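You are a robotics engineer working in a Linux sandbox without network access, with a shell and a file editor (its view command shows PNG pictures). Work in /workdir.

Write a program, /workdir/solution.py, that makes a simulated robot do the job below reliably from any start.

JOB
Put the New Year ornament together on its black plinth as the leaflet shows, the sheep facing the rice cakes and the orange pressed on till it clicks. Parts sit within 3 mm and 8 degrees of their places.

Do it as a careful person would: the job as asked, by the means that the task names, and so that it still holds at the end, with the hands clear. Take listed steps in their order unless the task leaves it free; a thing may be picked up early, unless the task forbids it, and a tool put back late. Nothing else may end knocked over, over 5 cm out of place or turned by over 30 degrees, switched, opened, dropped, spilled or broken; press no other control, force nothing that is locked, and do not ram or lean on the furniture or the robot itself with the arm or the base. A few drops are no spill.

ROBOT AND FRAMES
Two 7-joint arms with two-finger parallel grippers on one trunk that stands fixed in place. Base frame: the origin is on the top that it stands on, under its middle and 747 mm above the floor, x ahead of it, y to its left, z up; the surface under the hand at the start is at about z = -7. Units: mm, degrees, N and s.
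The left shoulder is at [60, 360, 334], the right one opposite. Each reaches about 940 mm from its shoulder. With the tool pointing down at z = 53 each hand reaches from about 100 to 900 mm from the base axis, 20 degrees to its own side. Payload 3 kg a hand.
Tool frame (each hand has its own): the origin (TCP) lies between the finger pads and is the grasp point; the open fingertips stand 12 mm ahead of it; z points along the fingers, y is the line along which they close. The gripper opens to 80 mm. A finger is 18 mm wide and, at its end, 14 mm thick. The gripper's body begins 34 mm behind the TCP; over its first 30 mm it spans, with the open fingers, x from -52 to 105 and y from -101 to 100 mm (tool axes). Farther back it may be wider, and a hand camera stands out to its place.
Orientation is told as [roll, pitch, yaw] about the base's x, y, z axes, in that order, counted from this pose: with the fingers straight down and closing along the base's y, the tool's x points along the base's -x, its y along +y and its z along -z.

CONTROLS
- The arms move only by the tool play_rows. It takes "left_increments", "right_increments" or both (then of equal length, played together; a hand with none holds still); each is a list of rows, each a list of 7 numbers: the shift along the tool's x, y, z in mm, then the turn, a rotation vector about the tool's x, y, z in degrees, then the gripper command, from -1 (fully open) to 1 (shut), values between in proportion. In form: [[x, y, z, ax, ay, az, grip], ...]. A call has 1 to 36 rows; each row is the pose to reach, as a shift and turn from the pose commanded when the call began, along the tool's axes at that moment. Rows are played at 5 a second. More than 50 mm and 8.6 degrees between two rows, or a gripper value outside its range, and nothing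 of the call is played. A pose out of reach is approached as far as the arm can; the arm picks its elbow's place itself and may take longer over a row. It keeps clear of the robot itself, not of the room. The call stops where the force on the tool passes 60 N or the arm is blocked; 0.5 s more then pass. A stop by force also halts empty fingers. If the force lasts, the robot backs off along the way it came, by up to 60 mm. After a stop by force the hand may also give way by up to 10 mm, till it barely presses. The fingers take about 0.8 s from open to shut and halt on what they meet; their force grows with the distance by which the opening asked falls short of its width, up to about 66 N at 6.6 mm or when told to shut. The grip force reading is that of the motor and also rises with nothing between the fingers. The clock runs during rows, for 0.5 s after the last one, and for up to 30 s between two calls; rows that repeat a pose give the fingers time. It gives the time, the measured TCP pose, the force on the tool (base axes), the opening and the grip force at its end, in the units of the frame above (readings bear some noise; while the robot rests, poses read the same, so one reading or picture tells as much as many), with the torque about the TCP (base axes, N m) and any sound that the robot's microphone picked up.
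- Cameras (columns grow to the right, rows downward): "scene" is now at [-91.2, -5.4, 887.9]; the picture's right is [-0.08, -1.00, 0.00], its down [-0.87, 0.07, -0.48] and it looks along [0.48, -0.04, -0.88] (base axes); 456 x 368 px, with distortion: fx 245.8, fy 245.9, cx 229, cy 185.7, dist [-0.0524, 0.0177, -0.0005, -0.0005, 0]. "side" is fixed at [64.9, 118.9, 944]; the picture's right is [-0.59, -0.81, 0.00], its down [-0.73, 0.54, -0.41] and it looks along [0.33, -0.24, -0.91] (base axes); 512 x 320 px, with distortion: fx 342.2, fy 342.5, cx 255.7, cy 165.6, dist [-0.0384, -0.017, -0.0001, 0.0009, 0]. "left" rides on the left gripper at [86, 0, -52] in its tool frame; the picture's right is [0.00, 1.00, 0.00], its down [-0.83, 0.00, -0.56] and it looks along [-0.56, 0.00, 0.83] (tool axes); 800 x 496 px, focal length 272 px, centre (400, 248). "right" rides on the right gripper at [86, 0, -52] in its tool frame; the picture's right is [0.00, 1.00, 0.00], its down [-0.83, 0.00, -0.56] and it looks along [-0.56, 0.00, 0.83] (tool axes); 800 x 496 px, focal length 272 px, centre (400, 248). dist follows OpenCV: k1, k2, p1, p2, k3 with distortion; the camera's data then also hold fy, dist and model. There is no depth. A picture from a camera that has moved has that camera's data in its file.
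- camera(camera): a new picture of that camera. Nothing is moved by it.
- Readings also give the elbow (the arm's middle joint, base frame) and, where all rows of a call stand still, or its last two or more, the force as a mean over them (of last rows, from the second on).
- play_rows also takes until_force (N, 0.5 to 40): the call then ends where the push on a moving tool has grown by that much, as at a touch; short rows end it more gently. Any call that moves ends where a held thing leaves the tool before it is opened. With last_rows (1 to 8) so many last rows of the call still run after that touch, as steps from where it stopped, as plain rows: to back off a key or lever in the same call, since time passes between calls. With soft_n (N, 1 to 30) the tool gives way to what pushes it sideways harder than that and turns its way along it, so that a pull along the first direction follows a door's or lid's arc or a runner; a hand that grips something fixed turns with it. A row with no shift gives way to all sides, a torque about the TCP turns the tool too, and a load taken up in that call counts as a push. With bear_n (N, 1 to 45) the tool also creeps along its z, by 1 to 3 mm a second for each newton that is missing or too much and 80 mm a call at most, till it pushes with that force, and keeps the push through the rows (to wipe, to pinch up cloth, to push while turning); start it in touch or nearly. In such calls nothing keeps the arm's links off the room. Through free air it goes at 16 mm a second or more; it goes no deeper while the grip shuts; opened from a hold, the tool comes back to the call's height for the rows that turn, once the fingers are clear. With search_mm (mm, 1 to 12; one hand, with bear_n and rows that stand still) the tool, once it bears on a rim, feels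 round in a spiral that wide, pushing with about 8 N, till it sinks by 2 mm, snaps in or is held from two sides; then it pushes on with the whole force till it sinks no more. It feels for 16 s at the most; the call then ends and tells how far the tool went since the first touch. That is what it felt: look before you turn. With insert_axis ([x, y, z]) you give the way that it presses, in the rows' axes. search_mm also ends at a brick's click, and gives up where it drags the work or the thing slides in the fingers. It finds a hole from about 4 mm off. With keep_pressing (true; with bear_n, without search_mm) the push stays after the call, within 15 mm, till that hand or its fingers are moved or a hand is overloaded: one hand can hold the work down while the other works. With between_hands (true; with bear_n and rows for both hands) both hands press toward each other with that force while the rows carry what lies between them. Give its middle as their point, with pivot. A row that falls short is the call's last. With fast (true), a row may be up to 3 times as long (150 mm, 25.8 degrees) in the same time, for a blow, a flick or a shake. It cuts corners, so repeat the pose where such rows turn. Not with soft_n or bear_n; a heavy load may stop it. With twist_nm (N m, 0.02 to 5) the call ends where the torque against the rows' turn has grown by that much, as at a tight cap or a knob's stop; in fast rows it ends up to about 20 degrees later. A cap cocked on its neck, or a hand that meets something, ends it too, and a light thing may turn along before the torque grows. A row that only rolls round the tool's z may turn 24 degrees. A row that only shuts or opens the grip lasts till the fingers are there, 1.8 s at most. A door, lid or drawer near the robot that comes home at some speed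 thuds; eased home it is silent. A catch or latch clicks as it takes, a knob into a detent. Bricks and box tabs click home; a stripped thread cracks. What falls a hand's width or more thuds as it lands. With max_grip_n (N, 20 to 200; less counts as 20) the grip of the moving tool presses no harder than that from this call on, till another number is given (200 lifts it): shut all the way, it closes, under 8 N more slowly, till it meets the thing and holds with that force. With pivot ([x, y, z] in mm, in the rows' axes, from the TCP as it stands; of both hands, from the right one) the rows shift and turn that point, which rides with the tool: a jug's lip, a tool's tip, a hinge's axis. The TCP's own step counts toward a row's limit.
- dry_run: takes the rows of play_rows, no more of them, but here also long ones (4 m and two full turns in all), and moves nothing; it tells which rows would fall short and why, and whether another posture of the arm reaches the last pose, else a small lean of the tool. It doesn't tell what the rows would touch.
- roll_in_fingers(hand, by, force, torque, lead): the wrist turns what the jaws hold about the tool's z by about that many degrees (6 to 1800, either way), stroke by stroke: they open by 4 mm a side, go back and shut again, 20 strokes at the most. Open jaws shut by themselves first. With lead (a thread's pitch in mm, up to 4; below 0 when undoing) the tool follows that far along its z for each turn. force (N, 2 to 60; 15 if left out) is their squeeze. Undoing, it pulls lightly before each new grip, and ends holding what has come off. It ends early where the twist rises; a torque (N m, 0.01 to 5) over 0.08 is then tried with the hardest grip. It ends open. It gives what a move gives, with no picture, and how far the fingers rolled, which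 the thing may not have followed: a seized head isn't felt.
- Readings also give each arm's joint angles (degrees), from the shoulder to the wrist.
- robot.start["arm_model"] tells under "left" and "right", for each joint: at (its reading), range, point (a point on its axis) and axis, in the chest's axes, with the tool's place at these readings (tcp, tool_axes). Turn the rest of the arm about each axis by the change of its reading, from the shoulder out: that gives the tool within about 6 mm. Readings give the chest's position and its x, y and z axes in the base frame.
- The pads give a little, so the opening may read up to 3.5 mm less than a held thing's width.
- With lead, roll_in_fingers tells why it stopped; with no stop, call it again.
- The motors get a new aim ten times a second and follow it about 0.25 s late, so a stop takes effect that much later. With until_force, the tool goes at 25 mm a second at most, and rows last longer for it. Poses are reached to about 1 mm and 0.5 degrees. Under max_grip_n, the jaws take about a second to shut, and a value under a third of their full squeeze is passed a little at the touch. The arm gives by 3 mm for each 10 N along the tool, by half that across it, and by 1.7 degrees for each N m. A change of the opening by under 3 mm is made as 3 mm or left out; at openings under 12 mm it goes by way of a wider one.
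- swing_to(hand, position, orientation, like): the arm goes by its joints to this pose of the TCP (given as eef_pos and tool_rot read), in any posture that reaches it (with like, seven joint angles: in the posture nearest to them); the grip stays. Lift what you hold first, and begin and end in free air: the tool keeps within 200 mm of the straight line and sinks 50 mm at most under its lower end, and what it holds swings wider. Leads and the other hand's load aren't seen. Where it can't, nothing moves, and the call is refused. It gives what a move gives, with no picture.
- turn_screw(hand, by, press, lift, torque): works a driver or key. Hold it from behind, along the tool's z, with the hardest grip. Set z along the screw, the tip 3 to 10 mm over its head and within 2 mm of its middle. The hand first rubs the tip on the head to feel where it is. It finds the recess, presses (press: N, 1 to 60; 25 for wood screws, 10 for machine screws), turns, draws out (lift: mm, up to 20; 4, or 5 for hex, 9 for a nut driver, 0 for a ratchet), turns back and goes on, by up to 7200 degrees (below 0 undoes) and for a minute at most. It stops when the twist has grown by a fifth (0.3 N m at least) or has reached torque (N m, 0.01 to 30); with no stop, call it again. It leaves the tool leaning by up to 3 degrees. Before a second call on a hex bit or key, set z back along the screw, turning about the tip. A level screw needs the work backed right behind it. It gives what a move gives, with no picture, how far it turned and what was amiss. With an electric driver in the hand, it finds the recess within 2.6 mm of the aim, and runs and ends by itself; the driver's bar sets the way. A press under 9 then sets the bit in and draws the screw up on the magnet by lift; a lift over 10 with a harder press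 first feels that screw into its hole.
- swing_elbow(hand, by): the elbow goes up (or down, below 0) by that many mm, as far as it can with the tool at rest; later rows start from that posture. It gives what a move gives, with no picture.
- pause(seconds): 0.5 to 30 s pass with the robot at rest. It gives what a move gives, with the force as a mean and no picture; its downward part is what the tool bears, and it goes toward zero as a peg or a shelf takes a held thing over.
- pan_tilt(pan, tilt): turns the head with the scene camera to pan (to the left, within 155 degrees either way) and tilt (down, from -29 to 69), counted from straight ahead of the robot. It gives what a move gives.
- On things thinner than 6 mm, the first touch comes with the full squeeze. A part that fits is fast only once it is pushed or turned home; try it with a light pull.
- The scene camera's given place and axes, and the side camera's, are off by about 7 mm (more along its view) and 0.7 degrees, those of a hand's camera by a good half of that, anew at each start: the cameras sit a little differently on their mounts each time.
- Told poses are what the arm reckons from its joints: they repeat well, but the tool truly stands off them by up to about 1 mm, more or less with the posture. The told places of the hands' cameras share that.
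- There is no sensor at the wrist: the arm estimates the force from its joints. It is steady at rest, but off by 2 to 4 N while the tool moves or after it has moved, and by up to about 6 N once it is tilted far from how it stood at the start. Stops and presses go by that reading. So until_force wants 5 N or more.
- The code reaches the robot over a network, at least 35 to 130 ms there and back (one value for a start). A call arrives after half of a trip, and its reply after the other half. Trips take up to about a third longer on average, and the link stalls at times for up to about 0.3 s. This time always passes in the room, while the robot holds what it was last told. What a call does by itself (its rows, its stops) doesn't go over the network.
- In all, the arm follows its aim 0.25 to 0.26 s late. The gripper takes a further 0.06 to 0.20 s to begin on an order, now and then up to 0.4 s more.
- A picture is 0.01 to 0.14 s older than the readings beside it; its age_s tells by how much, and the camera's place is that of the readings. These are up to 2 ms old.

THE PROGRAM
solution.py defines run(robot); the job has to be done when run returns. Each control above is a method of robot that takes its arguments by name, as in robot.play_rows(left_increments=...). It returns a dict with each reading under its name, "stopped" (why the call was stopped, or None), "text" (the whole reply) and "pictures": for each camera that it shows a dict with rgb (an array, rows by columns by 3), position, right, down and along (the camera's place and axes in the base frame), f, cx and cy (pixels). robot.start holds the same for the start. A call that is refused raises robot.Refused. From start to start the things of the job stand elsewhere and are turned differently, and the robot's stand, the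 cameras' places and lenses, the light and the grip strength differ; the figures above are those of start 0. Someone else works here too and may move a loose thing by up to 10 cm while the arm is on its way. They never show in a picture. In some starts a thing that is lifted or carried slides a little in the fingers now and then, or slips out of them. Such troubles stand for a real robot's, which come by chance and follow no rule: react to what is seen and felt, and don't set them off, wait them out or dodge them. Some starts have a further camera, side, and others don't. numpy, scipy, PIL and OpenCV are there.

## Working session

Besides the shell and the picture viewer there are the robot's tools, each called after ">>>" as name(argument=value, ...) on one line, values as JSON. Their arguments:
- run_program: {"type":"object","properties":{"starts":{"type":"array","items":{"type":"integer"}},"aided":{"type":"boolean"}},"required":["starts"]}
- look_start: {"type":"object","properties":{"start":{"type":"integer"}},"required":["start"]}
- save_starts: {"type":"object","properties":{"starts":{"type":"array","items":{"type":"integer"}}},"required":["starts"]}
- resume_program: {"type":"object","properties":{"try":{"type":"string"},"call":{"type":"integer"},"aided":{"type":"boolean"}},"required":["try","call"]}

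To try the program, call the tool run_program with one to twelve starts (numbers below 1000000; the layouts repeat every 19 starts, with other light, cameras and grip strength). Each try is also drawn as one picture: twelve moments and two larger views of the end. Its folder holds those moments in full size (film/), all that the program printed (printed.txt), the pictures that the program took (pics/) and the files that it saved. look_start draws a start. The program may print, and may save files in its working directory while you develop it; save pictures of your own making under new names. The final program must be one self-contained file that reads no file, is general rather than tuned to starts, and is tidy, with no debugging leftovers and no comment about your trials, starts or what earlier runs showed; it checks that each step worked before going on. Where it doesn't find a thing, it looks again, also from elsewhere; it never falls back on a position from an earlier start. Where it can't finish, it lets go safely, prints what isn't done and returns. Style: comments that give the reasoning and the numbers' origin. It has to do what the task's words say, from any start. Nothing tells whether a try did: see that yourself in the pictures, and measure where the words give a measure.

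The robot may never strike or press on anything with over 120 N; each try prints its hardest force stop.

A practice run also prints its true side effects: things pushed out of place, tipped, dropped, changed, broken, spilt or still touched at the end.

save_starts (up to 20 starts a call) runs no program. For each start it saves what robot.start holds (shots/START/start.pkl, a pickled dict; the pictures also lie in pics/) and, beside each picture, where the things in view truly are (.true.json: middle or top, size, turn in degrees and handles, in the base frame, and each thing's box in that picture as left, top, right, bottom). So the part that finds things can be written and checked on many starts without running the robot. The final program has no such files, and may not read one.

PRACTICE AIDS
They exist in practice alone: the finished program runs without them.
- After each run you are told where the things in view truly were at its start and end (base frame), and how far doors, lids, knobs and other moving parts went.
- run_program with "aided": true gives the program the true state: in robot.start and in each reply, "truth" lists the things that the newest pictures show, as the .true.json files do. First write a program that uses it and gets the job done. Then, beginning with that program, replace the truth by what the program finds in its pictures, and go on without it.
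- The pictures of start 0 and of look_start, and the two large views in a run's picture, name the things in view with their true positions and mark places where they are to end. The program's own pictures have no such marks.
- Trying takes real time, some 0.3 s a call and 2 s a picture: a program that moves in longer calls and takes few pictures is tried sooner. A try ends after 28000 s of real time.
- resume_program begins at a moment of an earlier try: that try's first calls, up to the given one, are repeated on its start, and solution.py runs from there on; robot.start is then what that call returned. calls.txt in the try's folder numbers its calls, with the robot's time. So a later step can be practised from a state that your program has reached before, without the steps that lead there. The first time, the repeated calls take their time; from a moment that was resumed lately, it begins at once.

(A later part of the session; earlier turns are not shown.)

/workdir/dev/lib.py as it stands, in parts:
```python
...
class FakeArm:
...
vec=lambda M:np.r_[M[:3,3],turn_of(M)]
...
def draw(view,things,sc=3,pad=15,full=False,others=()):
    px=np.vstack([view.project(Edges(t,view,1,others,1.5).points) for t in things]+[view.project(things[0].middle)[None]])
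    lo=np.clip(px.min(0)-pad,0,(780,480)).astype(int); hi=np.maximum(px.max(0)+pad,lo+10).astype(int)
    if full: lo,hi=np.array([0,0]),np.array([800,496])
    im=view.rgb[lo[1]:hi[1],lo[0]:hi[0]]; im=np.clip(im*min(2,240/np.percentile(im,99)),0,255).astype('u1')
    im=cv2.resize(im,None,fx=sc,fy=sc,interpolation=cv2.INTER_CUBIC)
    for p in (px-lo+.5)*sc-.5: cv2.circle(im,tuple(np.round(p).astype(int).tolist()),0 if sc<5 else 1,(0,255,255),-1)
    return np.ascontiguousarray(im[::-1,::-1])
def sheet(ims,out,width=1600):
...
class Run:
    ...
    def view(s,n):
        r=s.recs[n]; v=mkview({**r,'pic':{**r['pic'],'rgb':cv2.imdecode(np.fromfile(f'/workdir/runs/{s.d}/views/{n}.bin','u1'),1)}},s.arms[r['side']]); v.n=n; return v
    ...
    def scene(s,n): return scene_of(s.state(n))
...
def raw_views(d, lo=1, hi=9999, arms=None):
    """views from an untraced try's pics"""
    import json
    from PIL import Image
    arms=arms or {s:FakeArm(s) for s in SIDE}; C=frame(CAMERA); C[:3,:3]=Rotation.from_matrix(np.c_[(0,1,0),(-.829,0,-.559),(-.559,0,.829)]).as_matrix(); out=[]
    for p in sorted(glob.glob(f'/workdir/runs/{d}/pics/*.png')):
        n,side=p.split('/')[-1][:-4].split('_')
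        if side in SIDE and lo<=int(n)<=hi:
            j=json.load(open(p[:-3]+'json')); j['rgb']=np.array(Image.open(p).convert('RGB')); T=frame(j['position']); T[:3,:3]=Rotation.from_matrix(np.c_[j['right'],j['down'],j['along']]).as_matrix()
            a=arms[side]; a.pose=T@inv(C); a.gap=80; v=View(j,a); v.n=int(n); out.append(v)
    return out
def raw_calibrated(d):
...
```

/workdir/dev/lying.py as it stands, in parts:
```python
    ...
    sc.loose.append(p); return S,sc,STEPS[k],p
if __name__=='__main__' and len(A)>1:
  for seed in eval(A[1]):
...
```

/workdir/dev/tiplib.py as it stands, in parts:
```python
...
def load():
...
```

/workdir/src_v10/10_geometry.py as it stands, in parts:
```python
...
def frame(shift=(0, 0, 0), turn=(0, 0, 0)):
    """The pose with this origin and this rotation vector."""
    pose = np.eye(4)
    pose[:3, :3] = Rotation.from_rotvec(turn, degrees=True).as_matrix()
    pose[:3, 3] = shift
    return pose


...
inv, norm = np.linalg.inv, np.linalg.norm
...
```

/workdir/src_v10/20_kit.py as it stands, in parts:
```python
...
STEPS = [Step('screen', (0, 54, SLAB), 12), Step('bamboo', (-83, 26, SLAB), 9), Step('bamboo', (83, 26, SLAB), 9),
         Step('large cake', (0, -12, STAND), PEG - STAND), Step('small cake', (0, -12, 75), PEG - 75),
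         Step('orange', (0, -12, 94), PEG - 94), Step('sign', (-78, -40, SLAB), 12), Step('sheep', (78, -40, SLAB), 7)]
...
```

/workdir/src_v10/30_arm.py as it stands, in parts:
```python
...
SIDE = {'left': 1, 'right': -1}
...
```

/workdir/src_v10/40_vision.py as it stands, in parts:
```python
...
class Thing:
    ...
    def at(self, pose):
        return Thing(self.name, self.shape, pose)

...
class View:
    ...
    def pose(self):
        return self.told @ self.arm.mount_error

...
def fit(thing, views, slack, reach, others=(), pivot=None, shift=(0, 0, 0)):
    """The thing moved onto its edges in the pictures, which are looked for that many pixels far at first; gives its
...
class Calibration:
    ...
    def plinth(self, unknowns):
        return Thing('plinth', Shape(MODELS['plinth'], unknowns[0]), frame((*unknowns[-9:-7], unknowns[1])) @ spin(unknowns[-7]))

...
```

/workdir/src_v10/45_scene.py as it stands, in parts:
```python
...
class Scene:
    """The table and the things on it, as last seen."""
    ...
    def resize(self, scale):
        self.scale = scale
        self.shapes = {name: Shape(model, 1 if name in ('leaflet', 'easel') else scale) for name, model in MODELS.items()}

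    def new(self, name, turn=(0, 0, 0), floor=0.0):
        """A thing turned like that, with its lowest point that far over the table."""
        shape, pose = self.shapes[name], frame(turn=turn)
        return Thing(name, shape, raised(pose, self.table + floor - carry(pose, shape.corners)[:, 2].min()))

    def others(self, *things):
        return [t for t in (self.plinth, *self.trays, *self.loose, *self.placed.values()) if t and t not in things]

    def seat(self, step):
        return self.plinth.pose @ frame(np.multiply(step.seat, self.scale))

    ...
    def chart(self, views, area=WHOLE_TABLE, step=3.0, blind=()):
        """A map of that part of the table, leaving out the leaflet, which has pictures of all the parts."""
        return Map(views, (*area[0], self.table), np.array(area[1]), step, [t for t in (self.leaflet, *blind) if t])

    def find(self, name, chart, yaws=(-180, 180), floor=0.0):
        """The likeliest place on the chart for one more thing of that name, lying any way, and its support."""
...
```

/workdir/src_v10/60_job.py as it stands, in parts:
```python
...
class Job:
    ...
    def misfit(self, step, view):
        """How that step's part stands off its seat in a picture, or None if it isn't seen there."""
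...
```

```bash
cd /workdir; export OMP_NUM_THREADS=1 OPENBLAS_NUM_THREADS=1
grep -n "def insert" -A52 src/60_job.py; grep -n "def misfit" -A14 src/60_job.py; grep -n "^def sits" -A16 src/*.py; grep -n -i "sheep" src/*.py | cut -c1-190
```

```text
487:    def insert(self, arm, step):
488-        """Put the held part into its socket or on the peg and let go; or set it down if that fails in this grip."""
489-        scene, part, depth = self.scene, arm.held, step.depth * self.scene.scale
490-        arm.clicked = False
491-        for misses in MISSES:
492-            goal = self.bring(arm, scene.goals(step), depth)
493-            if goal is None or arm.holds_by_end():
494-                break
495-            try:
496-                goal = self.aim(arm, step, goal)
497-                if goal is not None and step.name == 'screen':
498-                    goal = self.dip(arm, goal, depth)
499-                if goal is None or not self.lower(arm, goal, depth, misses):
500-                    continue
501-                if step.name == 'orange':
502-                    self.press(arm, [22])
503-            except Slip as slip:  # from right over its place, it may well have dropped into it
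504-                print(slip)
505-            scene.placed[step] = part.at(scene.seat(step))
506-            self.let_go(arm)
507-            return self.verify(step, [] if step.name == 'screen' else [arm.look()])  # edge on, a cocked screen looks right
508-        known = list(scene.loose)
509-        self.put_down(arm, scene.seat(step))
510-        scene.loose = [other for other in scene.loose if other in known]  # it may have been seen wrongly
511-        raise Trouble(f'the {step.name} would not go in from this grip')
512-
513-    def set_down(self, arm, goal, depth):
514-        """Lower the held part to a resting place right under it and let go; False if something is in the way."""
515-        scene, part = self.scene, arm.held.at(goal)
516-        arm.feel(raised(goal @ inv(arm.held.pose), depth + 6), step=4)
517-        if not self.lower(arm, goal, depth):
518-            if not arm.holds_by_end():
519-                return False
520-            arm.feel(raised(arm.pose, -8))  # it hangs lower than it seemed
521-        self.let_go(arm)
522-        score, seen = scene.pin_down(part, [arm.look()], scene.others())
523-        if score > FOUND and goal[2, 2] > 0.95:
524-            scene.loose.append(seen)
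525-        else:  # it may have rolled or toppled
526-            self.unsure = True
527-        return True
528-
529-    def put_down(self, arm, seat, goals=None):
530-        """Carry the held part to one of the goals and set it down, or else wherever this grip allows."""
531-        scene, depth = self.scene, RACK_DEPTH * self.scene.scale
532-        anywhere = Planner(scene).waypoints(arm.held.at(arm.pose @ arm.held.pose), seat)
533-        for goals in itertools.chain([goals] if goals else [], anywhere):
534-            goal = self.bring(arm, goals, depth)
535-            if goal is not None:
536-                view = arm.look()
537-                self.watch_held(arm, view)
538-                for tray in scene.trays:
539-                    if tray.name == arm.held.name + ' tray':  # a rack has to be hit to a millimetre
238:    def misfit(self, step, view):
239-        """How that step's part stands off its seat in a picture, or None if it isn't seen there."""
240-        scene, part = self.scene, self.scene.placed[step]
241-        self.watch_plinth(view, step)
242-        leans, yaws = (0, -3.5, 3.5) if step.name in RACKS else [0], (0, -15, 15, -30, 30) if step.name == 'bamboo' else [0]
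243-        guesses = [part.at(part.pose @ frame(turn=(lean, 0, yaw))) for lean in leans for yaw in yaws]
244-        score, seen = best_fit(guesses, [view], (0.7, 0.7, 2, 3, 3, 12), 5, scene.others(part), part.pose, CHANCE)
245-        twisted = step.name == 'bamboo' and scene.best_twin(seen, [view], scene.others(part))[0] > score + CLEARLY
246-        return inv(part.pose) @ seen.pose if score > FOUND and not twisted else None
247-
248-    def front_view(self, turn):
249-        """A picture of the ornament, taken that many degrees round from its front."""
250-        plinth = self.scene.plinth
251-        return self.look_at(self.handiest(plinth.middle), plinth.middle, 250, heading(plinth.pose) + 90 + turn, 0)
252-
src/60_job.py:15:def sits(step, errors, yaw=4.5):
src/60_job.py-16-    """Whether these measures, taken together, put a step's part well within the job's 3 mm and 8 degrees of its seat.
src/60_job.py-17-    No socket holds a bamboo's yaw, which a picture tells to about 3 degrees; so that has its own limit."""
src/60_job.py-18-    errors = [(error[:3, 3], turn_of(error)) for error in errors if error is not None]
src/60_job.py-19-    shift, turn = np.median(errors, 0) if errors else np.full((2, 3), np.inf)
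src/60_job.py-20-    return norm(shift) < 2.4 and norm(turn[:2] if step.name in ROUND else turn) < (yaw if step.name == 'bamboo' else 6)
src/60_job.py-21-
src/60_job.py-22-
src/60_job.py-23-class Job:
src/60_job.py-24-    def __init__(self, robot):
src/60_job.py-25-        self.robot, self.scene = robot, Scene()
src/60_job.py-26-        self.arms = [Arm(robot, side) for side in SIDE]
src/60_job.py-27-        self.busy = None  # the arm that is over the table
src/60_job.py-28-        self.tried = []  # the hands' poses at the grips that were tried in this step
src/60_job.py-29-        self.mishaps = 0  # how many there were in the present grip
src/60_job.py-30-        self.unsure = False  # whether something has gone wrong since the last look round
src/60_job.py-31-        self.clicked = self.leaning = False  # whether the orange has clicked, and whether the screen leans in its slot
src/20_kit.py:57:    'sheep': [('black', box(15.7, 10.7, (0, 8))), ('white', lump((1.2, 0, 20.7), (16.7, 11.3, 11.1), 0.49)),
src/20_kit.py:76:         'sheep': [(0, 0, 0), *ON_SIDE, (0, 165, 0)]}
src/20_kit.py:86:         Step('orange', (0, -12, 94), PEG - 94), Step('sign', (-78, -40, SLAB), 12), Step('sheep', (78, -40, SLAB), 7)]
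src/20_kit.py:97:           'sheep': [((2, 0, 23), (0, 180), 0), ((0, 0, 27), (90, 270), 0.5),
src/45_scene.py:55:        if step.name == 'sheep':
src/45_scene.py:57:            # to 14 degrees, the sheep's base still fits its shallow socket, and falls back into it.
src/50_plan.py:167:        leans at first, and fully only when they come to the top. With askew, the jaws may also come at the sheep
src/50_plan.py:176:        if askew and part.name == 'sheep':
src/50_plan.py:242:                    # So near the table, the hand can't lean far enough to turn a sheep from its side on to its foot.
src/50_plan.py:243:                    # It need not: the sheep rights itself from up to 30 degrees.
src/50_plan.py:244:                    if part.name == 'sheep' and rest[2, 2] > 0.99 and norm(axis) > 0.5:
src/60_job.py:206:        if part.name == 'sheep':  # it is held by its round back, and nods as it creeps down
```

View /workdir/v/a.png

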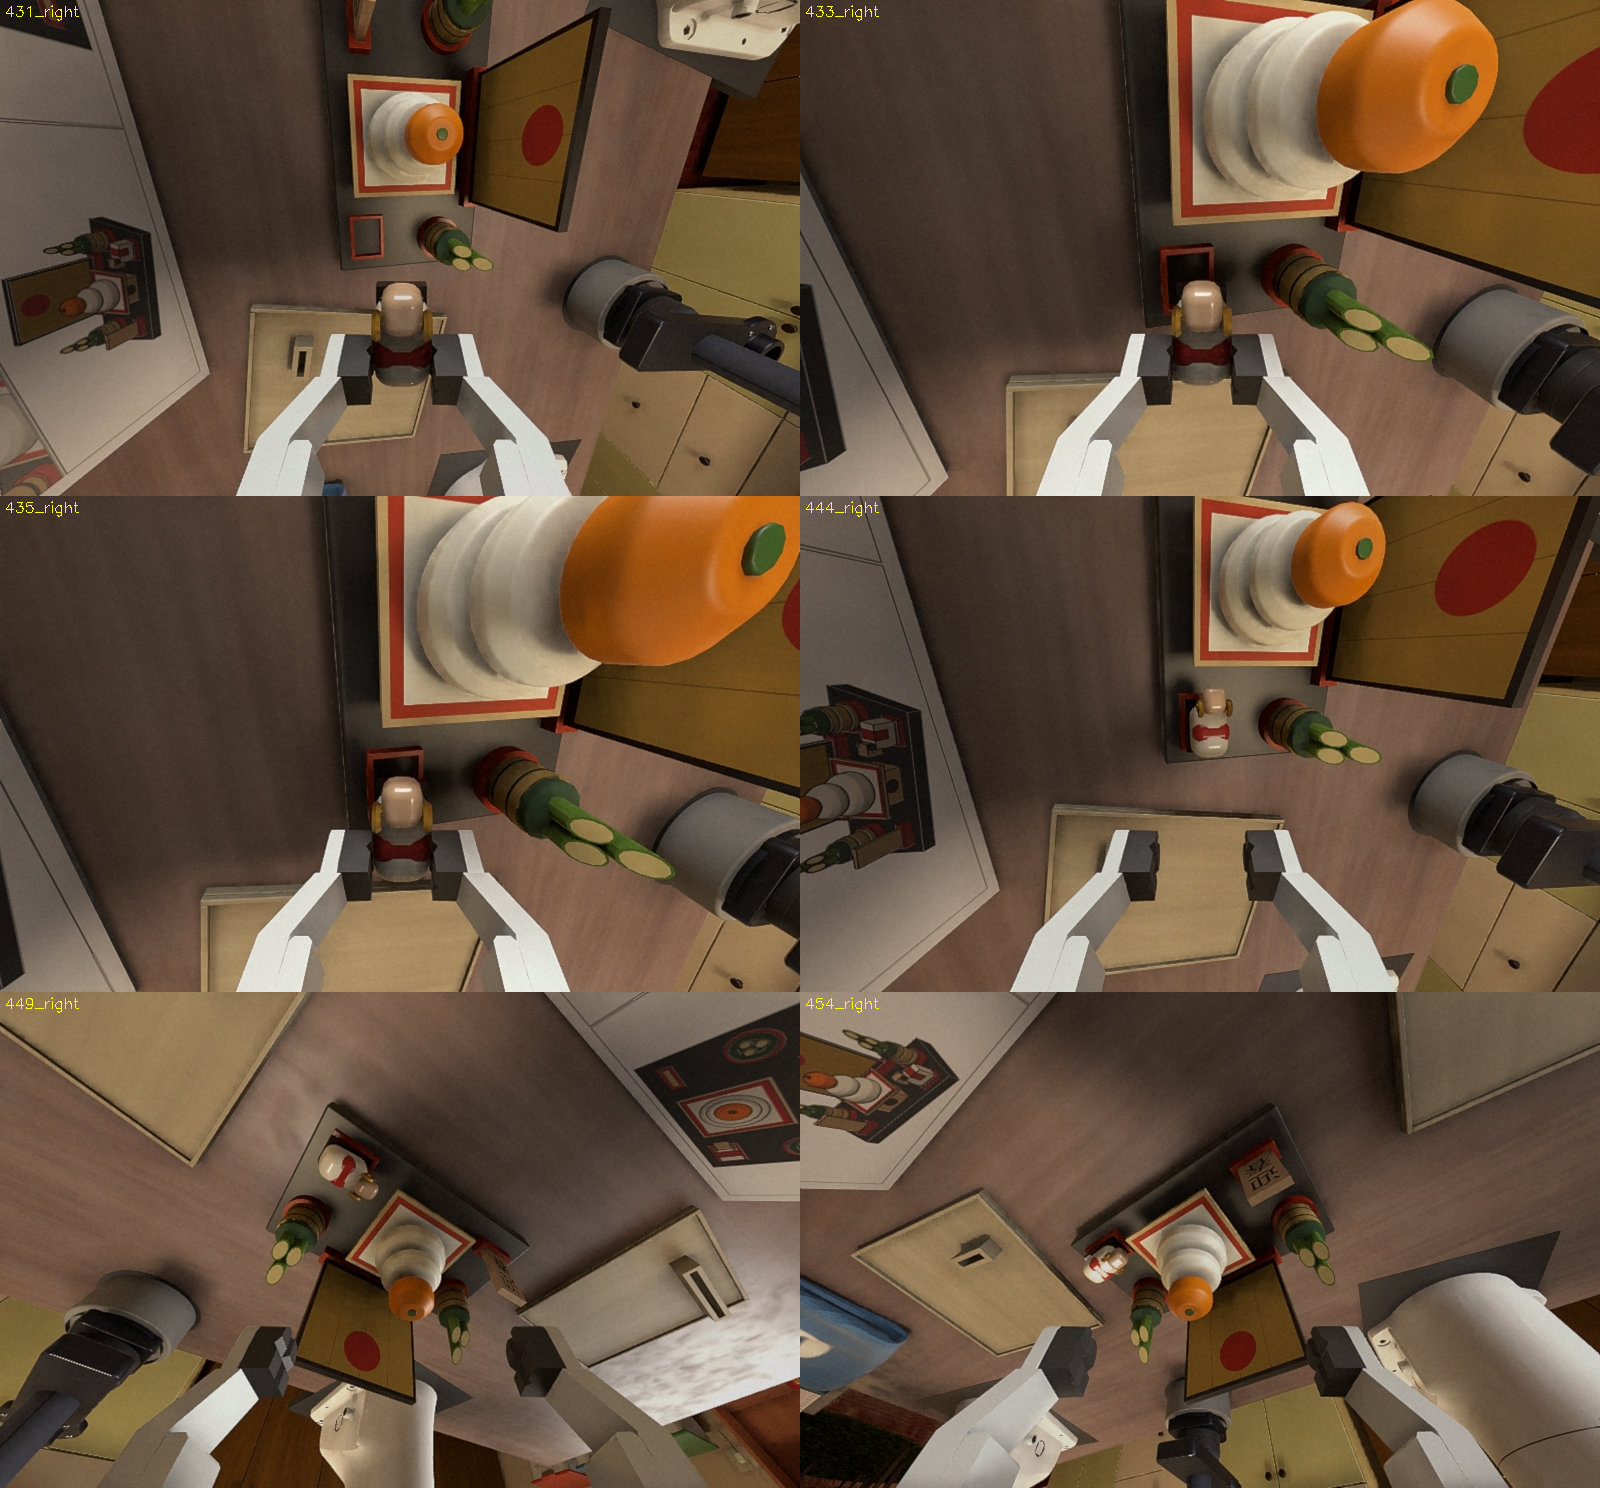

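```bash
cd /workdir; export OMP_NUM_THREADS=1 OPENBLAS_NUM_THREADS=1
grep -n "^def support" -A32 src/40_vision.py; grep -n "^def fit" -A40 src/40_vision.py; grep -n "^def likelihood" -A30 src/4*.py; grep -n "def watch_plinth" -A22 src/60_job.py; grep -n "^FOUND\|^CHANCE\|^SURE\|^DOUBTED\|^CLEARLY\|^ENTERED\|^MISSES" src/*.py; sed -n 48,66p src/45_scene.py; sed -n 57,60p src/20_kit.py
```

```text
170:def support(thing, views, others=()):
171-    """The share of a thing's outline that the pictures bear out, and how many of its points they show."""
172-    found = shown = 0
173-    for view in views:
174-        edges = Edges(thing, view, 2, others)
175-        found += (edges.counts * edges.strengths * np.exp(-(edges.offsets / 1.3) ** 2)).sum()
176-        shown += edges.counts.sum()
177-    return found / (shown + 3), shown
178-
179-
180-def fit(thing, views, slack, reach, others=(), pivot=None, shift=(0, 0, 0)):
181-    """The thing moved onto its edges in the pictures, which are looked for that many pixels far at first; gives its
182-    support, and the thing. slack is how far it may be off, in shifts along and turns about the axes of pivot.
183-    The fit begins with the shift, of which it keeps only as much as the edges call for."""
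184-    pivot, slack = frame(thing.middle) if pivot is None else pivot, np.array(slack, float)
185-    start, unknowns = inv(pivot) @ thing.pose, np.r_[shift, np.zeros(3)]
186-    thing = thing.at(pivot @ frame(shift) @ start)
187-    for reach in np.geomspace(reach, 1.5, 5):
188-        normal, pull = np.diag(slack ** -2), -unknowns / slack ** 2
189-        for view in views:
190-            edges = Edges(thing, view, reach, others, max(2.5, reach * 0.7))
191-            if len(edges.points):
192-                slopes, levers = edges.slopes() @ pivot[:3, :3], carry(inv(pivot), edges.points) - unknowns[:3]
193-                rows = np.c_[slopes, np.radians(np.cross(levers, slopes))]
194-                normal += rows.T @ (rows * edges.weights[:, None])
195-                pull += rows.T @ (edges.offsets * edges.weights)
196-        unknowns += np.linalg.solve(normal, pull)
197-        thing = thing.at(pivot @ frame(unknowns[:3], unknowns[3:]) @ start)
198-    return support(thing, views, others)[0], thing
199-
200-
201-def best_of(fits, doubt=0.0):
202-    """The best of some pairs of a support and a thing; to beat the first, another has to be better by doubt."""
180:def fit(thing, views, slack, reach, others=(), pivot=None, shift=(0, 0, 0)):
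181-    """The thing moved onto its edges in the pictures, which are looked for that many pixels far at first; gives its
182-    support, and the thing. slack is how far it may be off, in shifts along and turns about the axes of pivot.
183-    The fit begins with the shift, of which it keeps only as much as the edges call for."""
184-    pivot, slack = frame(thing.middle) if pivot is None else pivot, np.array(slack, float)
185-    start, unknowns = inv(pivot) @ thing.pose, np.r_[shift, np.zeros(3)]
186-    thing = thing.at(pivot @ frame(shift) @ start)
187-    for reach in np.geomspace(reach, 1.5, 5):
188-        normal, pull = np.diag(slack ** -2), -unknowns / slack ** 2
189-        for view in views:
190-            edges = Edges(thing, view, reach, others, max(2.5, reach * 0.7))
191-            if len(edges.points):
192-                slopes, levers = edges.slopes() @ pivot[:3, :3], carry(inv(pivot), edges.points) - unknowns[:3]
193-                rows = np.c_[slopes, np.radians(np.cross(levers, slopes))]
194-                normal += rows.T @ (rows * edges.weights[:, None])
195-                pull += rows.T @ (edges.offsets * edges.weights)
196-        unknowns += np.linalg.solve(normal, pull)
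197-        thing = thing.at(pivot @ frame(unknowns[:3], unknowns[3:]) @ start)
198-    return support(thing, views, others)[0], thing
199-
200-
201-def best_of(fits, doubt=0.0):
202-    """The best of some pairs of a support and a thing; to beat the first, another has to be better by doubt."""
203-    return max(fits, key=lambda found: found[0] + doubt * (found is fits[0]))
204-
205-
206-def best_fit(guesses, views, slack, reach, others=(), pivot=None, doubt=0.0):
207-    """The support of the guess that fits best, and that guess fitted."""
208-    return best_of([fit(guess, views, slack, reach, others, pivot) for guess in guesses], doubt)
209-
210-
211-class Calibration:
212-    """The kit's scale, the table's height and how the cameras sit, from pictures of the plinth from several sides.
213-    The plinth is found in each picture by itself, and all is then set to bring its corners to where they were found."""
214-
215-    def __init__(self):
216-        self.corners = Shape(MODELS['plinth']).corners[::10]
217-        self.marks = []  # for each hand, its pictures with the corners' pixels
218-        self.unknowns = np.array([USUAL_SCALE, USUAL_TABLE])  # then, for each hand: the plinth's x, y and yaw, and the mount's error
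219-
220-    def plinth(self, unknowns):
src/45_scene.py:19:def likelihood(found):
src/45_scene.py-20-    """For comparing fits: parts mostly stand upright, so another rest has to fit a little better."""
src/45_scene.py-21-    score, thing = found
src/45_scene.py-22-    return score + 0.03 * (thing.pose[2, 2] > 0.95)
src/45_scene.py-23-
src/45_scene.py-24-
src/45_scene.py-25-class Scene:
src/45_scene.py-26-    """The table and the things on it, as last seen."""
src/45_scene.py-27-
src/45_scene.py-28-    def __init__(self):
src/45_scene.py-29-        self.table = USUAL_TABLE
src/45_scene.py-30-        self.leaflet = self.plinth = None
src/45_scene.py-31-        self.trays, self.loose = [], []
src/45_scene.py-32-        self.placed = {}  # the part of each step that is done
src/45_scene.py-33-        self.backs = {}  # where each part's back last pointed
src/45_scene.py-34-        self.resize(USUAL_SCALE)
src/45_scene.py-35-
src/45_scene.py-36-    def resize(self, scale):
src/45_scene.py-37-        self.scale = scale
src/45_scene.py-38-        self.shapes = {name: Shape(model, 1 if name in ('leaflet', 'easel') else scale) for name, model in MODELS.items()}
src/45_scene.py-39-
src/45_scene.py-40-    def new(self, name, turn=(0, 0, 0), floor=0.0):
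src/45_scene.py-41-        """A thing turned like that, with its lowest point that far over the table."""
src/45_scene.py-42-        shape, pose = self.shapes[name], frame(turn=turn)
src/45_scene.py-43-        return Thing(name, shape, raised(pose, self.table + floor - carry(pose, shape.corners)[:, 2].min()))
src/45_scene.py-44-
src/45_scene.py-45-    def others(self, *things):
src/45_scene.py-46-        return [t for t in (self.plinth, *self.trays, *self.loose, *self.placed.values()) if t and t not in things]
src/45_scene.py-47-
src/45_scene.py-48-    def seat(self, step):
src/45_scene.py-49-        return self.plinth.pose @ frame(np.multiply(step.seat, self.scale))
228:    def watch_plinth(self, view, step):
229-        """Measure the plinth, which is light and may have been nudged. The fit may tilt it a little to take up
230-        the camera's errors, so it is levelled again about the place where the step's part enters."""
231-        scene = self.scene
232-        score, plinth = scene.pin_down(scene.grounded(scene.plinth), [view], scene.others(scene.plinth), 8)
233-        if score > FOUND:
234-            entry = (step.seat + step.depth * UP) * scene.scale
235-            scene.move_plinth(frame(carry(plinth.pose, entry)) @ spin(heading(plinth.pose)) @ frame(-entry))
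236-        return score
237-
238-    def misfit(self, step, view):
239-        """How that step's part stands off its seat in a picture, or None if it isn't seen there."""
240-        scene, part = self.scene, self.scene.placed[step]
241-        self.watch_plinth(view, step)
242-        leans, yaws = (0, -3.5, 3.5) if step.name in RACKS else [0], (0, -15, 15, -30, 30) if step.name == 'bamboo' else [0]
243-        guesses = [part.at(part.pose @ frame(turn=(lean, 0, yaw))) for lean in leans for yaw in yaws]
244-        score, seen = best_fit(guesses, [view], (0.7, 0.7, 2, 3, 3, 12), 5, scene.others(part), part.pose, CHANCE)
245-        twisted = step.name == 'bamboo' and scene.best_twin(seen, [view], scene.others(part))[0] > score + CLEARLY
246-        return inv(part.pose) @ seen.pose if score > FOUND and not twisted else None
247-
248-    def front_view(self, turn):
249-        """A picture of the ornament, taken that many degrees round from its front."""
250-        plinth = self.scene.plinth
src/40_vision.py:10:SURE, FOUND, DOUBTED = 0.5, 0.3, 0.2  # a thing in its place has a support of 0.4 to 0.8, a mere guess of about 0.1
src/40_vision.py:11:CHANCE, CLEARLY = 0.04, 0.06  # by chance, a wrong fit may be better than the right one by the first, hardly by the second
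src/60_job.py:7:ENTERED = 3.5  # a part that is this far below a socket's rim is past its chamfer
src/60_job.py:9:MISSES = [[(0, 0), (-1.2, 0), (1.2, 0), (0, 1.2), (0, -1.2), (-2.5, 0), (2.5, 0)],
    def seat(self, step):
        return self.plinth.pose @ frame(np.multiply(step.seat, self.scale))

    def goals(self, step):
        """The poses in which a part may be let go at its seat, each with a cost."""
        seat = self.seat(step)
        goals = [(0, pose) for pose in turned(step.name, seat)]
        if step.name == 'sheep':
            # The bamboo behind it is in the way of an upright hand. Tipped forward on its front edge by up
            # to 14 degrees, the sheep's base still fits its shallow socket, and falls back into it.
            edge = frame((0, -10.7 * self.scale, 0))
            goals += [(1 + tip / 10, seat @ frame((0, 0.5, 0)) @ edge @ frame(turn=(tip, 0, 0)) @ inv(edge)) for tip in (8, 11, 14)]
        return goals

    def lifted(self, tool, part):
        """Where the hand goes with a part that it has just gripped: out of any rack or socket, or off the peg."""
        on_peg = norm(carry(inv(self.plinth.pose), part.middle)[:2] - np.multiply((0, -12), self.scale)) < 10
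        return raised(tool, 65 if on_peg else 30)

    'sheep': [('black', box(15.7, 10.7, (0, 8))), ('white', lump((1.2, 0, 20.7), (16.7, 11.3, 11.1), 0.49)),
              ('wood', lump((-16.4, 0, 31.8), (8.2, 7.2, 7.9), 0.6)), ('red', lump((1.3, 0, 25.1), (3.7, 10.6, 6.9), 0.13)),
              *[('gold', disc([(4.2, -1.5), (5.2, 0), (4.2, 1.5)], (-12, y, 35.2))) for y in (-8.5, 8.5)]],
    'tray': painted('grey', [box(86, 96, (0, FLOOR)), *walls((0, 0), (86, 96), 4, (0, 11))]),
```

```bash
cd /workdir; sed -n 1,78p dev/lib.py | cut -c1-220; cat dev/sitstest.py | cut -c1-220; sed -n 186,237p src/60_job.py
```

```text
import sys,glob,time,pickle; sys.path.insert(0,'/workdir/dev')
for _f in sorted(glob.glob('/workdir/src/*.py')): exec(compile(open(_f).read(),_f,'exec'))
np.set_printoptions(precision=2,suppress=True,linewidth=170)
from types import SimpleNamespace as NS
class FakeArm:
    def __init__(s,side): s.side=side; s.mount_error=np.eye(4); s.held=None
def mkview(l,arm):
    arm.pose,arm.gap=l['pose'],l['gap']; v=View(l['pic'],arm); v.tag=l.get('tag'); return v
vec=lambda M:np.r_[M[:3,3],turn_of(M)]
def oldsets():
    CAL,PL,_=pickle.load(open('/workdir/dev/cal.pkl','rb')); out=[]
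    FN={'screen':'goldscreen','bamboo':'bamboodecoration','large cake':'largecake','small cake':'smallcake','orange':'woodenorange','sign':'greetingsign','sheep':'claysheep'}
    for d,cal in CAL:
        log,truth=pickle.load(open(f'/workdir/{d}/log.pkl','rb')); arms={s:FakeArm(s) for s in SIDE}
        for s in SIDE: arms[s].mount_error=cal[s]@frame(turn=(-.5/272*57.3,0,0))
        pl=[p for p in PL if p[0]==d][0]
        things=[('plinth',pl[1])]+[(n,P) for n,f in FN.items() for dd,P,s in pickle.load(open(f'/workdir/dev/fit_{f}.pkl','rb'))[1] if dd==d]
        out.append(NS(d=d,views=[mkview(l,arms[l['side']]) for l in log[1:]],truth=truth,scale=pl[2],table=pl[1][2,3],things=things,arms=arms))
    return out
def draw(view,things,sc=3,pad=15,full=False,others=()):
    px=np.vstack([view.project(Edges(t,view,1,others,1.5).points) for t in things]+[view.project(things[0].middle)[None]])
    lo=np.clip(px.min(0)-pad,0,(780,480)).astype(int); hi=np.maximum(px.max(0)+pad,lo+10).astype(int)
    if full: lo,hi=np.array([0,0]),np.array([800,496])
    im=view.rgb[lo[1]:hi[1],lo[0]:hi[0]]; im=np.clip(im*min(2,240/np.percentile(im,99)),0,255).astype('u1')
    im=cv2.resize(im,None,fx=sc,fy=sc,interpolation=cv2.INTER_CUBIC)
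    for p in (px-lo+.5)*sc-.5: cv2.circle(im,tuple(np.round(p).astype(int).tolist()),0 if sc<5 else 1,(0,255,255),-1)
    return np.ascontiguousarray(im[::-1,::-1])
def sheet(ims,out,width=1600):
    rows=[];cur=[];w=0
    for im in ims:
        if cur and w+im.shape[1]>width: rows.append(cur);cur=[];w=0
        cur.append(im);w+=im.shape[1]
    rows.append(cur); W=max(sum(i.shape[1] for i in r) for r in rows)
    S=np.zeros((sum(max(i.shape[0] for i in r) for r in rows),W,3),'u1');y=0
    for r in rows:
        x=0
        for i in r: S[y:y+i.shape[0],x:x+i.shape[1]]=i;x+=i.shape[1]
        y+=max(i.shape[0] for i in r)
    cv2.imwrite(out,S[...,::-1])
TN={'gold screen':'screen','bamboo decoration':'bamboo','large rice cake':'large cake','small rice cake':'small cake','wooden orange':'orange','greeting sign':'sign','clay sheep':'sheep','ornament plinth':'plinth','ornam
def truth_of(S):
    import json
    out={}
    for f in glob.glob(f'/workdir/shots/{S}/pics/*.true.json'):
        for t in json.load(open(f))['things']: out[(t['name'],tuple(t['centre']))]=t
    return list(out.values())
def true_scene(truth):
    sc=Scene(); pl=[t for t in truth if t['name']=='ornament plinth'][0]
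    sc.table=pl['foot_top_z'][0]; sc.resize(pl['size'][0]/220)
    for t in truth:
        n=TN.get(t['name'])
        if not n: continue
        th=sc.new(n,(0,t['tilt'],0) if n=='orange' else (t['tilt'],0,0))
        P=spin(t['yaw'])@th.pose; P[:2,3]=0; m=carry(P,th.shape.middle) if n!='leaflet' else np.zeros(3)
        P[:2,3]=np.array(t['centre'][:2])-m[:2]; P[2,3]+=t['foot_top_z'][0]-sc.table if n!='leaflet' else 0
        if n=='leaflet': P[2,3]=sc.table
        th.pose=P
        if n=='plinth': sc.plinth=th
        elif n=='leaflet': sc.leaflet=th
        elif 'tray' in n: sc.trays.append(th)
        else: sc.loose.append(th)
    return sc
def scene_of(st):
    sc=Scene(); sc.table=st['table']; sc.resize(st['scale']); T=lambda d:d and Thing(d[0],sc.shapes[d[0]],d[1].copy())
    sc.leaflet,sc.plinth=T(st['leaflet']),T(st['plinth']); sc.trays,sc.loose,pl=[[*map(T,st[k])] for k in ('trays','loose','placed')]; sc.placed=dict(zip(st.get('steps') and [STEPS[k] for k in st['steps']] or STEPS,pl))
    return sc
class Run:
    def __init__(s,d):
        s.d=d; s.recs,s.end=pickle.load(open(f'/workdir/runs/{d}/views.pkl','rb')); s.arms={k:FakeArm(k) for k in SIDE}
        for k in SIDE: s.arms[k].mount_error=s.end['mounts'][k]
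    def view(s,n):
        r=s.recs[n]; v=mkview({**r,'pic':{**r['pic'],'rgb':cv2.imdecode(np.fromfile(f'/workdir/runs/{s.d}/views/{n}.bin','u1'),1)}},s.arms[r['side']]); v.n=n; return v
    def state(s,n): return s.recs[n]['state'] if n<len(s.recs) else s.end
    def scene(s,n): return scene_of(s.state(n))
    def held(s,n,sc,after=True):
        r=s.recs[n]; h=s.state(n+1)['held'][r['side']][0] if after else None
        h=h or r['held']
        return h and Thing(h[0],sc.shapes[h[0]],r['pose']@h[1])
# sitstest.py RUN.. : misfit yaw of bamboo in every view where sits() was called
exec(open('/workdir/dev/lib.py').read())
for d in sys.argv[1:]:
    R=Run(d); tr=open(f'/workdir/runs/{d}/trace.txt').read(); ns=sorted(set(map(int,re.findall(r'= sits bamboo view(\d+)',tr)))); out={1:[],2:[]}
    for n in ns:
        job=Job.__new__(Job); job.scene=R.scene(n); v=R.view(n)
        for k in 1,2:
            if STEPS[k] in job.scene.placed:
                e=job.misfit(STEPS[k],v); out[k].append('None' if e is None else '%.0f/%.0f'%(turn_of(e)[2],angle_between(e[:3,2],UP)))
    print(d,*out[1],'|',*out[2],flush=True)
        return gone

    def watch_held(self, arm, view, felt=()):
        """Measure how the part sits in the fingers; it may have slid between the pads, or turned there.
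        Among many guesses one may fit by chance, so a slide has to fit clearly better, unless it was felt too."""
        others, part, view.held = self.scene.others(), arm.held, []
        down = -arm.pose[2, :3] * (1, 0, 1)

        def fitted(ways, turns, slack, reach, along=down, hold=arm.holds[-1]):
            guesses = [part.at(arm.pose @ frame(np.multiply(along, way), turn) @ hold) for way in ways for turn in turns]
            return best_fit(guesses, [view], slack, reach, others, arm.pose)

        straight, snug, loose = [(0, 0, 0)], (0.8, 0.7, 0.7, 0.7, 1, 1.5), (1, 0.7, 2, 1.5, 1.5, 1.5)
        room = carry(arm.pose @ arm.holds[-1], part.shape.corners)[:, 2].max() - fingertips(arm.pose, arm.gap)
        score, seen = fitted([0], straight, snug, 5)
        slides = [(0.02, fitted(felt, straight, loose, 6))] if felt else []
        slides += [(CHANCE, fitted([0], straight, snug, 5, hold=hold)) for hold in arm.holds[-3:-1]]  # in case a slide was none
        slides.append((0.1, fitted([-7, -4, *np.arange(3, np.clip(room, 4, 36), 4)], straight, loose, 6)))
        if part.name in ('bamboo', 'orange') or room < 12:  # the pads don't square these
            slides.append((CLEARLY, fitted([0], [(tilt, 0, 0) for tilt in (-4, 4, -11, 11)], (0.8, 0.7, 0.7, 3, 1, 1.5), 5)))
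        if part.name == 'sheep':  # it is held by its round back, and nods as it creeps down
            slides.append((CLEARLY, fitted([2.5], [(0, -3, 0), (0, 3, 0)], (1.2, 0.7, 1.5, 1, 3, 1.5), 6)))
        if part.name == 'screen' and felt:  # it is seen edge on, so a fit hardly moves it lengthwise
            slides.append((CLEARLY, fitted((-4.5, -3, -1.5, 1.5, 3, 4.5), straight, snug, 5, (1, 0, 0))))
        if score < SURE:
            turns = [(0, turn, 0) for turn in (-10, 10, -22, 22)]
            slides.append((max(0.15, 0.45 - score), fitted((0, 5, 11), turns, (3, 0.7, 3, 1, 6, 2), 8)))
        if score < SURE and arm.holds_by_end():  # the pads draw that piece to their middle
            slides += [(0.1, fitted(range(3, 36, 4), straight, (1, 2, 2, 3, 3, 10), 8, hold=frame((0, y, 0)) @ arm.holds[0]))
                       for y in (-4, 0, 4)]
        unmoved, shown = seen, support(seen, [view], others)[1]
        for gain, (slid_score, slid) in slides:
            # A guess that hides much of its outline behind the fingers has proved so much less.
            slid_score = DOUBTED + (slid_score - DOUBTED) * min(1, 1.3 * support(slid, [view], others)[1] / (shown + 1))
            if slid_score > max(score + gain, FOUND):
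                score, seen = slid_score, slid
        arm.held, view.held = seen.at(inv(arm.pose) @ seen.pose), [seen]
        if seen is not unmoved:
            arm.holds.append(arm.held.pose)
        self.scene.backs[part.name] = seen.pose[:3, 1]
        return score

    def watch_plinth(self, view, step):
        """Measure the plinth, which is light and may have been nudged. The fit may tilt it a little to take up
        the camera's errors, so it is levelled again about the place where the step's part enters."""
        scene = self.scene
        score, plinth = scene.pin_down(scene.grounded(scene.plinth), [view], scene.others(scene.plinth), 8)
        if score > FOUND:
            entry = (step.seat + step.depth * UP) * scene.scale
            scene.move_plinth(frame(carry(plinth.pose, entry)) @ spin(heading(plinth.pose)) @ frame(-entry))
        return score
```

```bash
cd /workdir; export OMP_NUM_THREADS=1 OPENBLAS_NUM_THREADS=1
cat > dev/endviews.py <<'E'
# endviews.py RUN.. : caches calibration of untraced tries; ends(d) gives (job, last three views) with all parts placed
exec(open('/workdir/dev/lib.py').read())
import os
def ends(d,n=3):
    f=f'/workdir/runs/{d}/cal.pkl'
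    if os.path.exists(f'/workdir/runs/{d}/views.pkl'):
        R=Run(d); N=len(R.recs); sc=R.scene(N); V=[R.view(k) for k in range(N-n,N)]
        if len(sc.placed)<8: return None,None
    else:
        if not os.path.exists(f):
            sc,arms=raw_calibrated(d); last=max(int(p.split('/')[-1][:3]) for p in glob.glob(f'/workdir/runs/{d}/pics/*.png'))
            V=raw_views(d,last-30,9999,arms)[-2:]
            sc.plinth=sc.find('plinth', sc.chart(V, (sc.plinth.pose[:2,3], (220, 220)), 3))[1]
            pickle.dump((sc.scale,sc.table,sc.plinth.pose,{s:a.mount_error for s,a in arms.items()},last),open(f,'wb'))
        scale,table,P,M,last=pickle.load(open(f,'rb')); sc=Scene(); sc.table=table; sc.resize(scale); sc.plinth=sc.new('plinth').at(P)
        arms={s:FakeArm(s) for s in SIDE}
        for s in SIDE: arms[s].mount_error=M[s]
        V=raw_views(d,last-30,9999,arms)[-n:]
        sc.placed={s:sc.new(s.name).at(sc.seat(s)) for s in STEPS}
    job=Job.__new__(Job); job.scene=sc
    return job,V
if __name__=='__main__' and sys.argv[0].endswith('endviews.py'):
    for d in sys.argv[1:]:
        try: ends(d)
        except Exception as e: print(d,'ERR',e)
E
cat > /tmp/s1.py <<'E'
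exec(open('/workdir/dev/endviews.py').read())
ims=[]
for d in sys.argv[1:]:
    job,V=ends(d); sc=job.scene; step=STEPS[-1]
    for v in V:
        e=job.misfit(step,v); part=sc.placed[step]; print(d,v.n,'misfit',None if e is None else vec(e))
        best=None
        for h,t in (0,(0,0,0)),(3.5,(0,13,0)),(3.5,(0,-13,0)),(3.5,(19,0,0)),(3.5,(-19,0,0)):
            s,seen=fit(part.at(part.pose@frame((0,0,h),t)),[v],(0.7,0.7,2,3,3,12),5,sc.others(part),part.pose)
            print('    ',t,'%.2f'%s,vec(inv(part.pose)@seen.pose))
            if not best or s>best[0]: best=s,seen
        ims+=[draw(v,[part],5),draw(v,[best[1]],5)]
sheet(ims,'/workdir/v/a.png')
E
time python3 /tmp/s1.py 051_start132 051_start131
```

```text
051_start132 left 14 [ 294.43 -124.98   -0.58    0.      0.    102.4 ]
051_start132 right 60 [ 294.97 -124.95   -0.65    0.      0.    102.56]
051_start132 444 misfit [ 0.23  0.17  1.43 -0.52 -1.52  2.47]
     (0, 0, 0) 0.32 [ 0.23  0.17  1.43 -0.52 -1.52  2.47]
     (0, 13, 0) 0.09 [-0.11  0.02  3.22 -0.46 12.27  2.71]
     (0, -13, 0) 0.16 [  0.18  -0.08   3.63   0.25 -13.03  -0.4 ]
     (19, 0, 0) 0.10 [ 0.05  0.13  3.6  18.69  0.09 -2.08]
     (-19, 0, 0) 0.07 [ -0.12  -0.12   2.91 -18.31  -0.25  -2.04]
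051_start132 449 misfit [-0.1   0.32  1.23 -0.87 -1.2   5.38]
     (0, 0, 0) 0.33 [-0.1   0.32  1.23 -0.87 -1.2   5.38]
     (0, 13, 0) 0.09 [ 0.01 -0.05  3.49 -0.61 13.2   4.68]
     (0, -13, 0) 0.26 [  0.41  -0.04   3.37   0.04 -10.36   0.99]
     (19, 0, 0) 0.09 [-0.17 -0.05  3.54 19.44 -0.79  2.69]
     (-19, 0, 0) 0.10 [  0.02   0.01   3.54 -19.01   0.07  -4.27]
051_start132 454 misfit None
     (0, 0, 0) 0.26 [ 0.13  0.15  1.8  -0.5  -0.62  3.43]
     (0, 13, 0) 0.13 [-0.18 -0.01  2.38  0.22 12.65  0.23]
     (0, -13, 0) 0.20 [  0.04  -0.15   3.17  -0.08 -12.64  -0.37]
     (19, 0, 0) 0.15 [-0.08  0.37  3.68 17.81 -0.3  -1.98]
     (-19, 0, 0) 0.12 [  0.03  -0.16   3.62 -18.35   0.16  -2.87]
051_start131 left 14 [ 309.79 -101.45   -4.47    0.      0.    113.22]
051_start131 right 61 [ 309.82 -101.06   -4.      0.      0.    113.4 ]
051_start131 528 misfit [0.27 0.14 0.72 0.26 0.52 0.5 ]
     (0, 0, 0) 0.40 [0.27 0.14 0.72 0.26 0.52 0.5 ]
     (0, 13, 0) 0.08 [-0.05 -0.03  3.41  0.27 12.7   1.  ]
     (0, -13, 0) 0.09 [  0.09  -0.04   3.73   0.54 -13.06   0.81]
     (19, 0, 0) 0.14 [-0.25  0.29  3.3  17.58 -0.52  4.05]
     (-19, 0, 0) 0.09 [ -0.13  -0.07   2.94 -18.68   0.07  -4.66]
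051_start131 533 misfit [ 0.09  0.1  -0.37 -0.5   0.63  0.11]
     (0, 0, 0) 0.49 [ 0.09  0.1  -0.37 -0.5   0.63  0.11]
     (0, 13, 0) 0.10 [-0.22 -0.    3.56  0.83 11.72 -4.08]
     (0, -13, 0) 0.07 [  0.07   0.08   3.54  -0.16 -13.4    3.43]
     (19, 0, 0) 0.11 [ 0.01 -0.21  2.97 20.28 -0.03 -1.17]
     (-19, 0, 0) 0.12 [  0.09  -0.19   3.59 -18.94   0.39  -2.77]
051_start131 539 misfit [ 0.09 -0.04  1.01  0.17 -0.39  0.08]
     (0, 0, 0) 0.48 [ 0.09 -0.04  1.01  0.17 -0.39  0.08]
     (0, 13, 0) 0.11 [-0.28  0.05  2.46 -0.05 11.64  4.39]
     (0, -13, 0) 0.21 [  0.27  -0.3    4.05   1.72 -11.32  -3.07]
     (19, 0, 0) 0.14 [ 0.   -0.1   3.01 19.51 -0.56 -6.2 ]
     (-19, 0, 0) 0.09 [ -0.03  -0.23   2.47 -18.72  -0.16   2.18]
real	1m33.072s
user	1m31.730s
sys	0m1.215s
```

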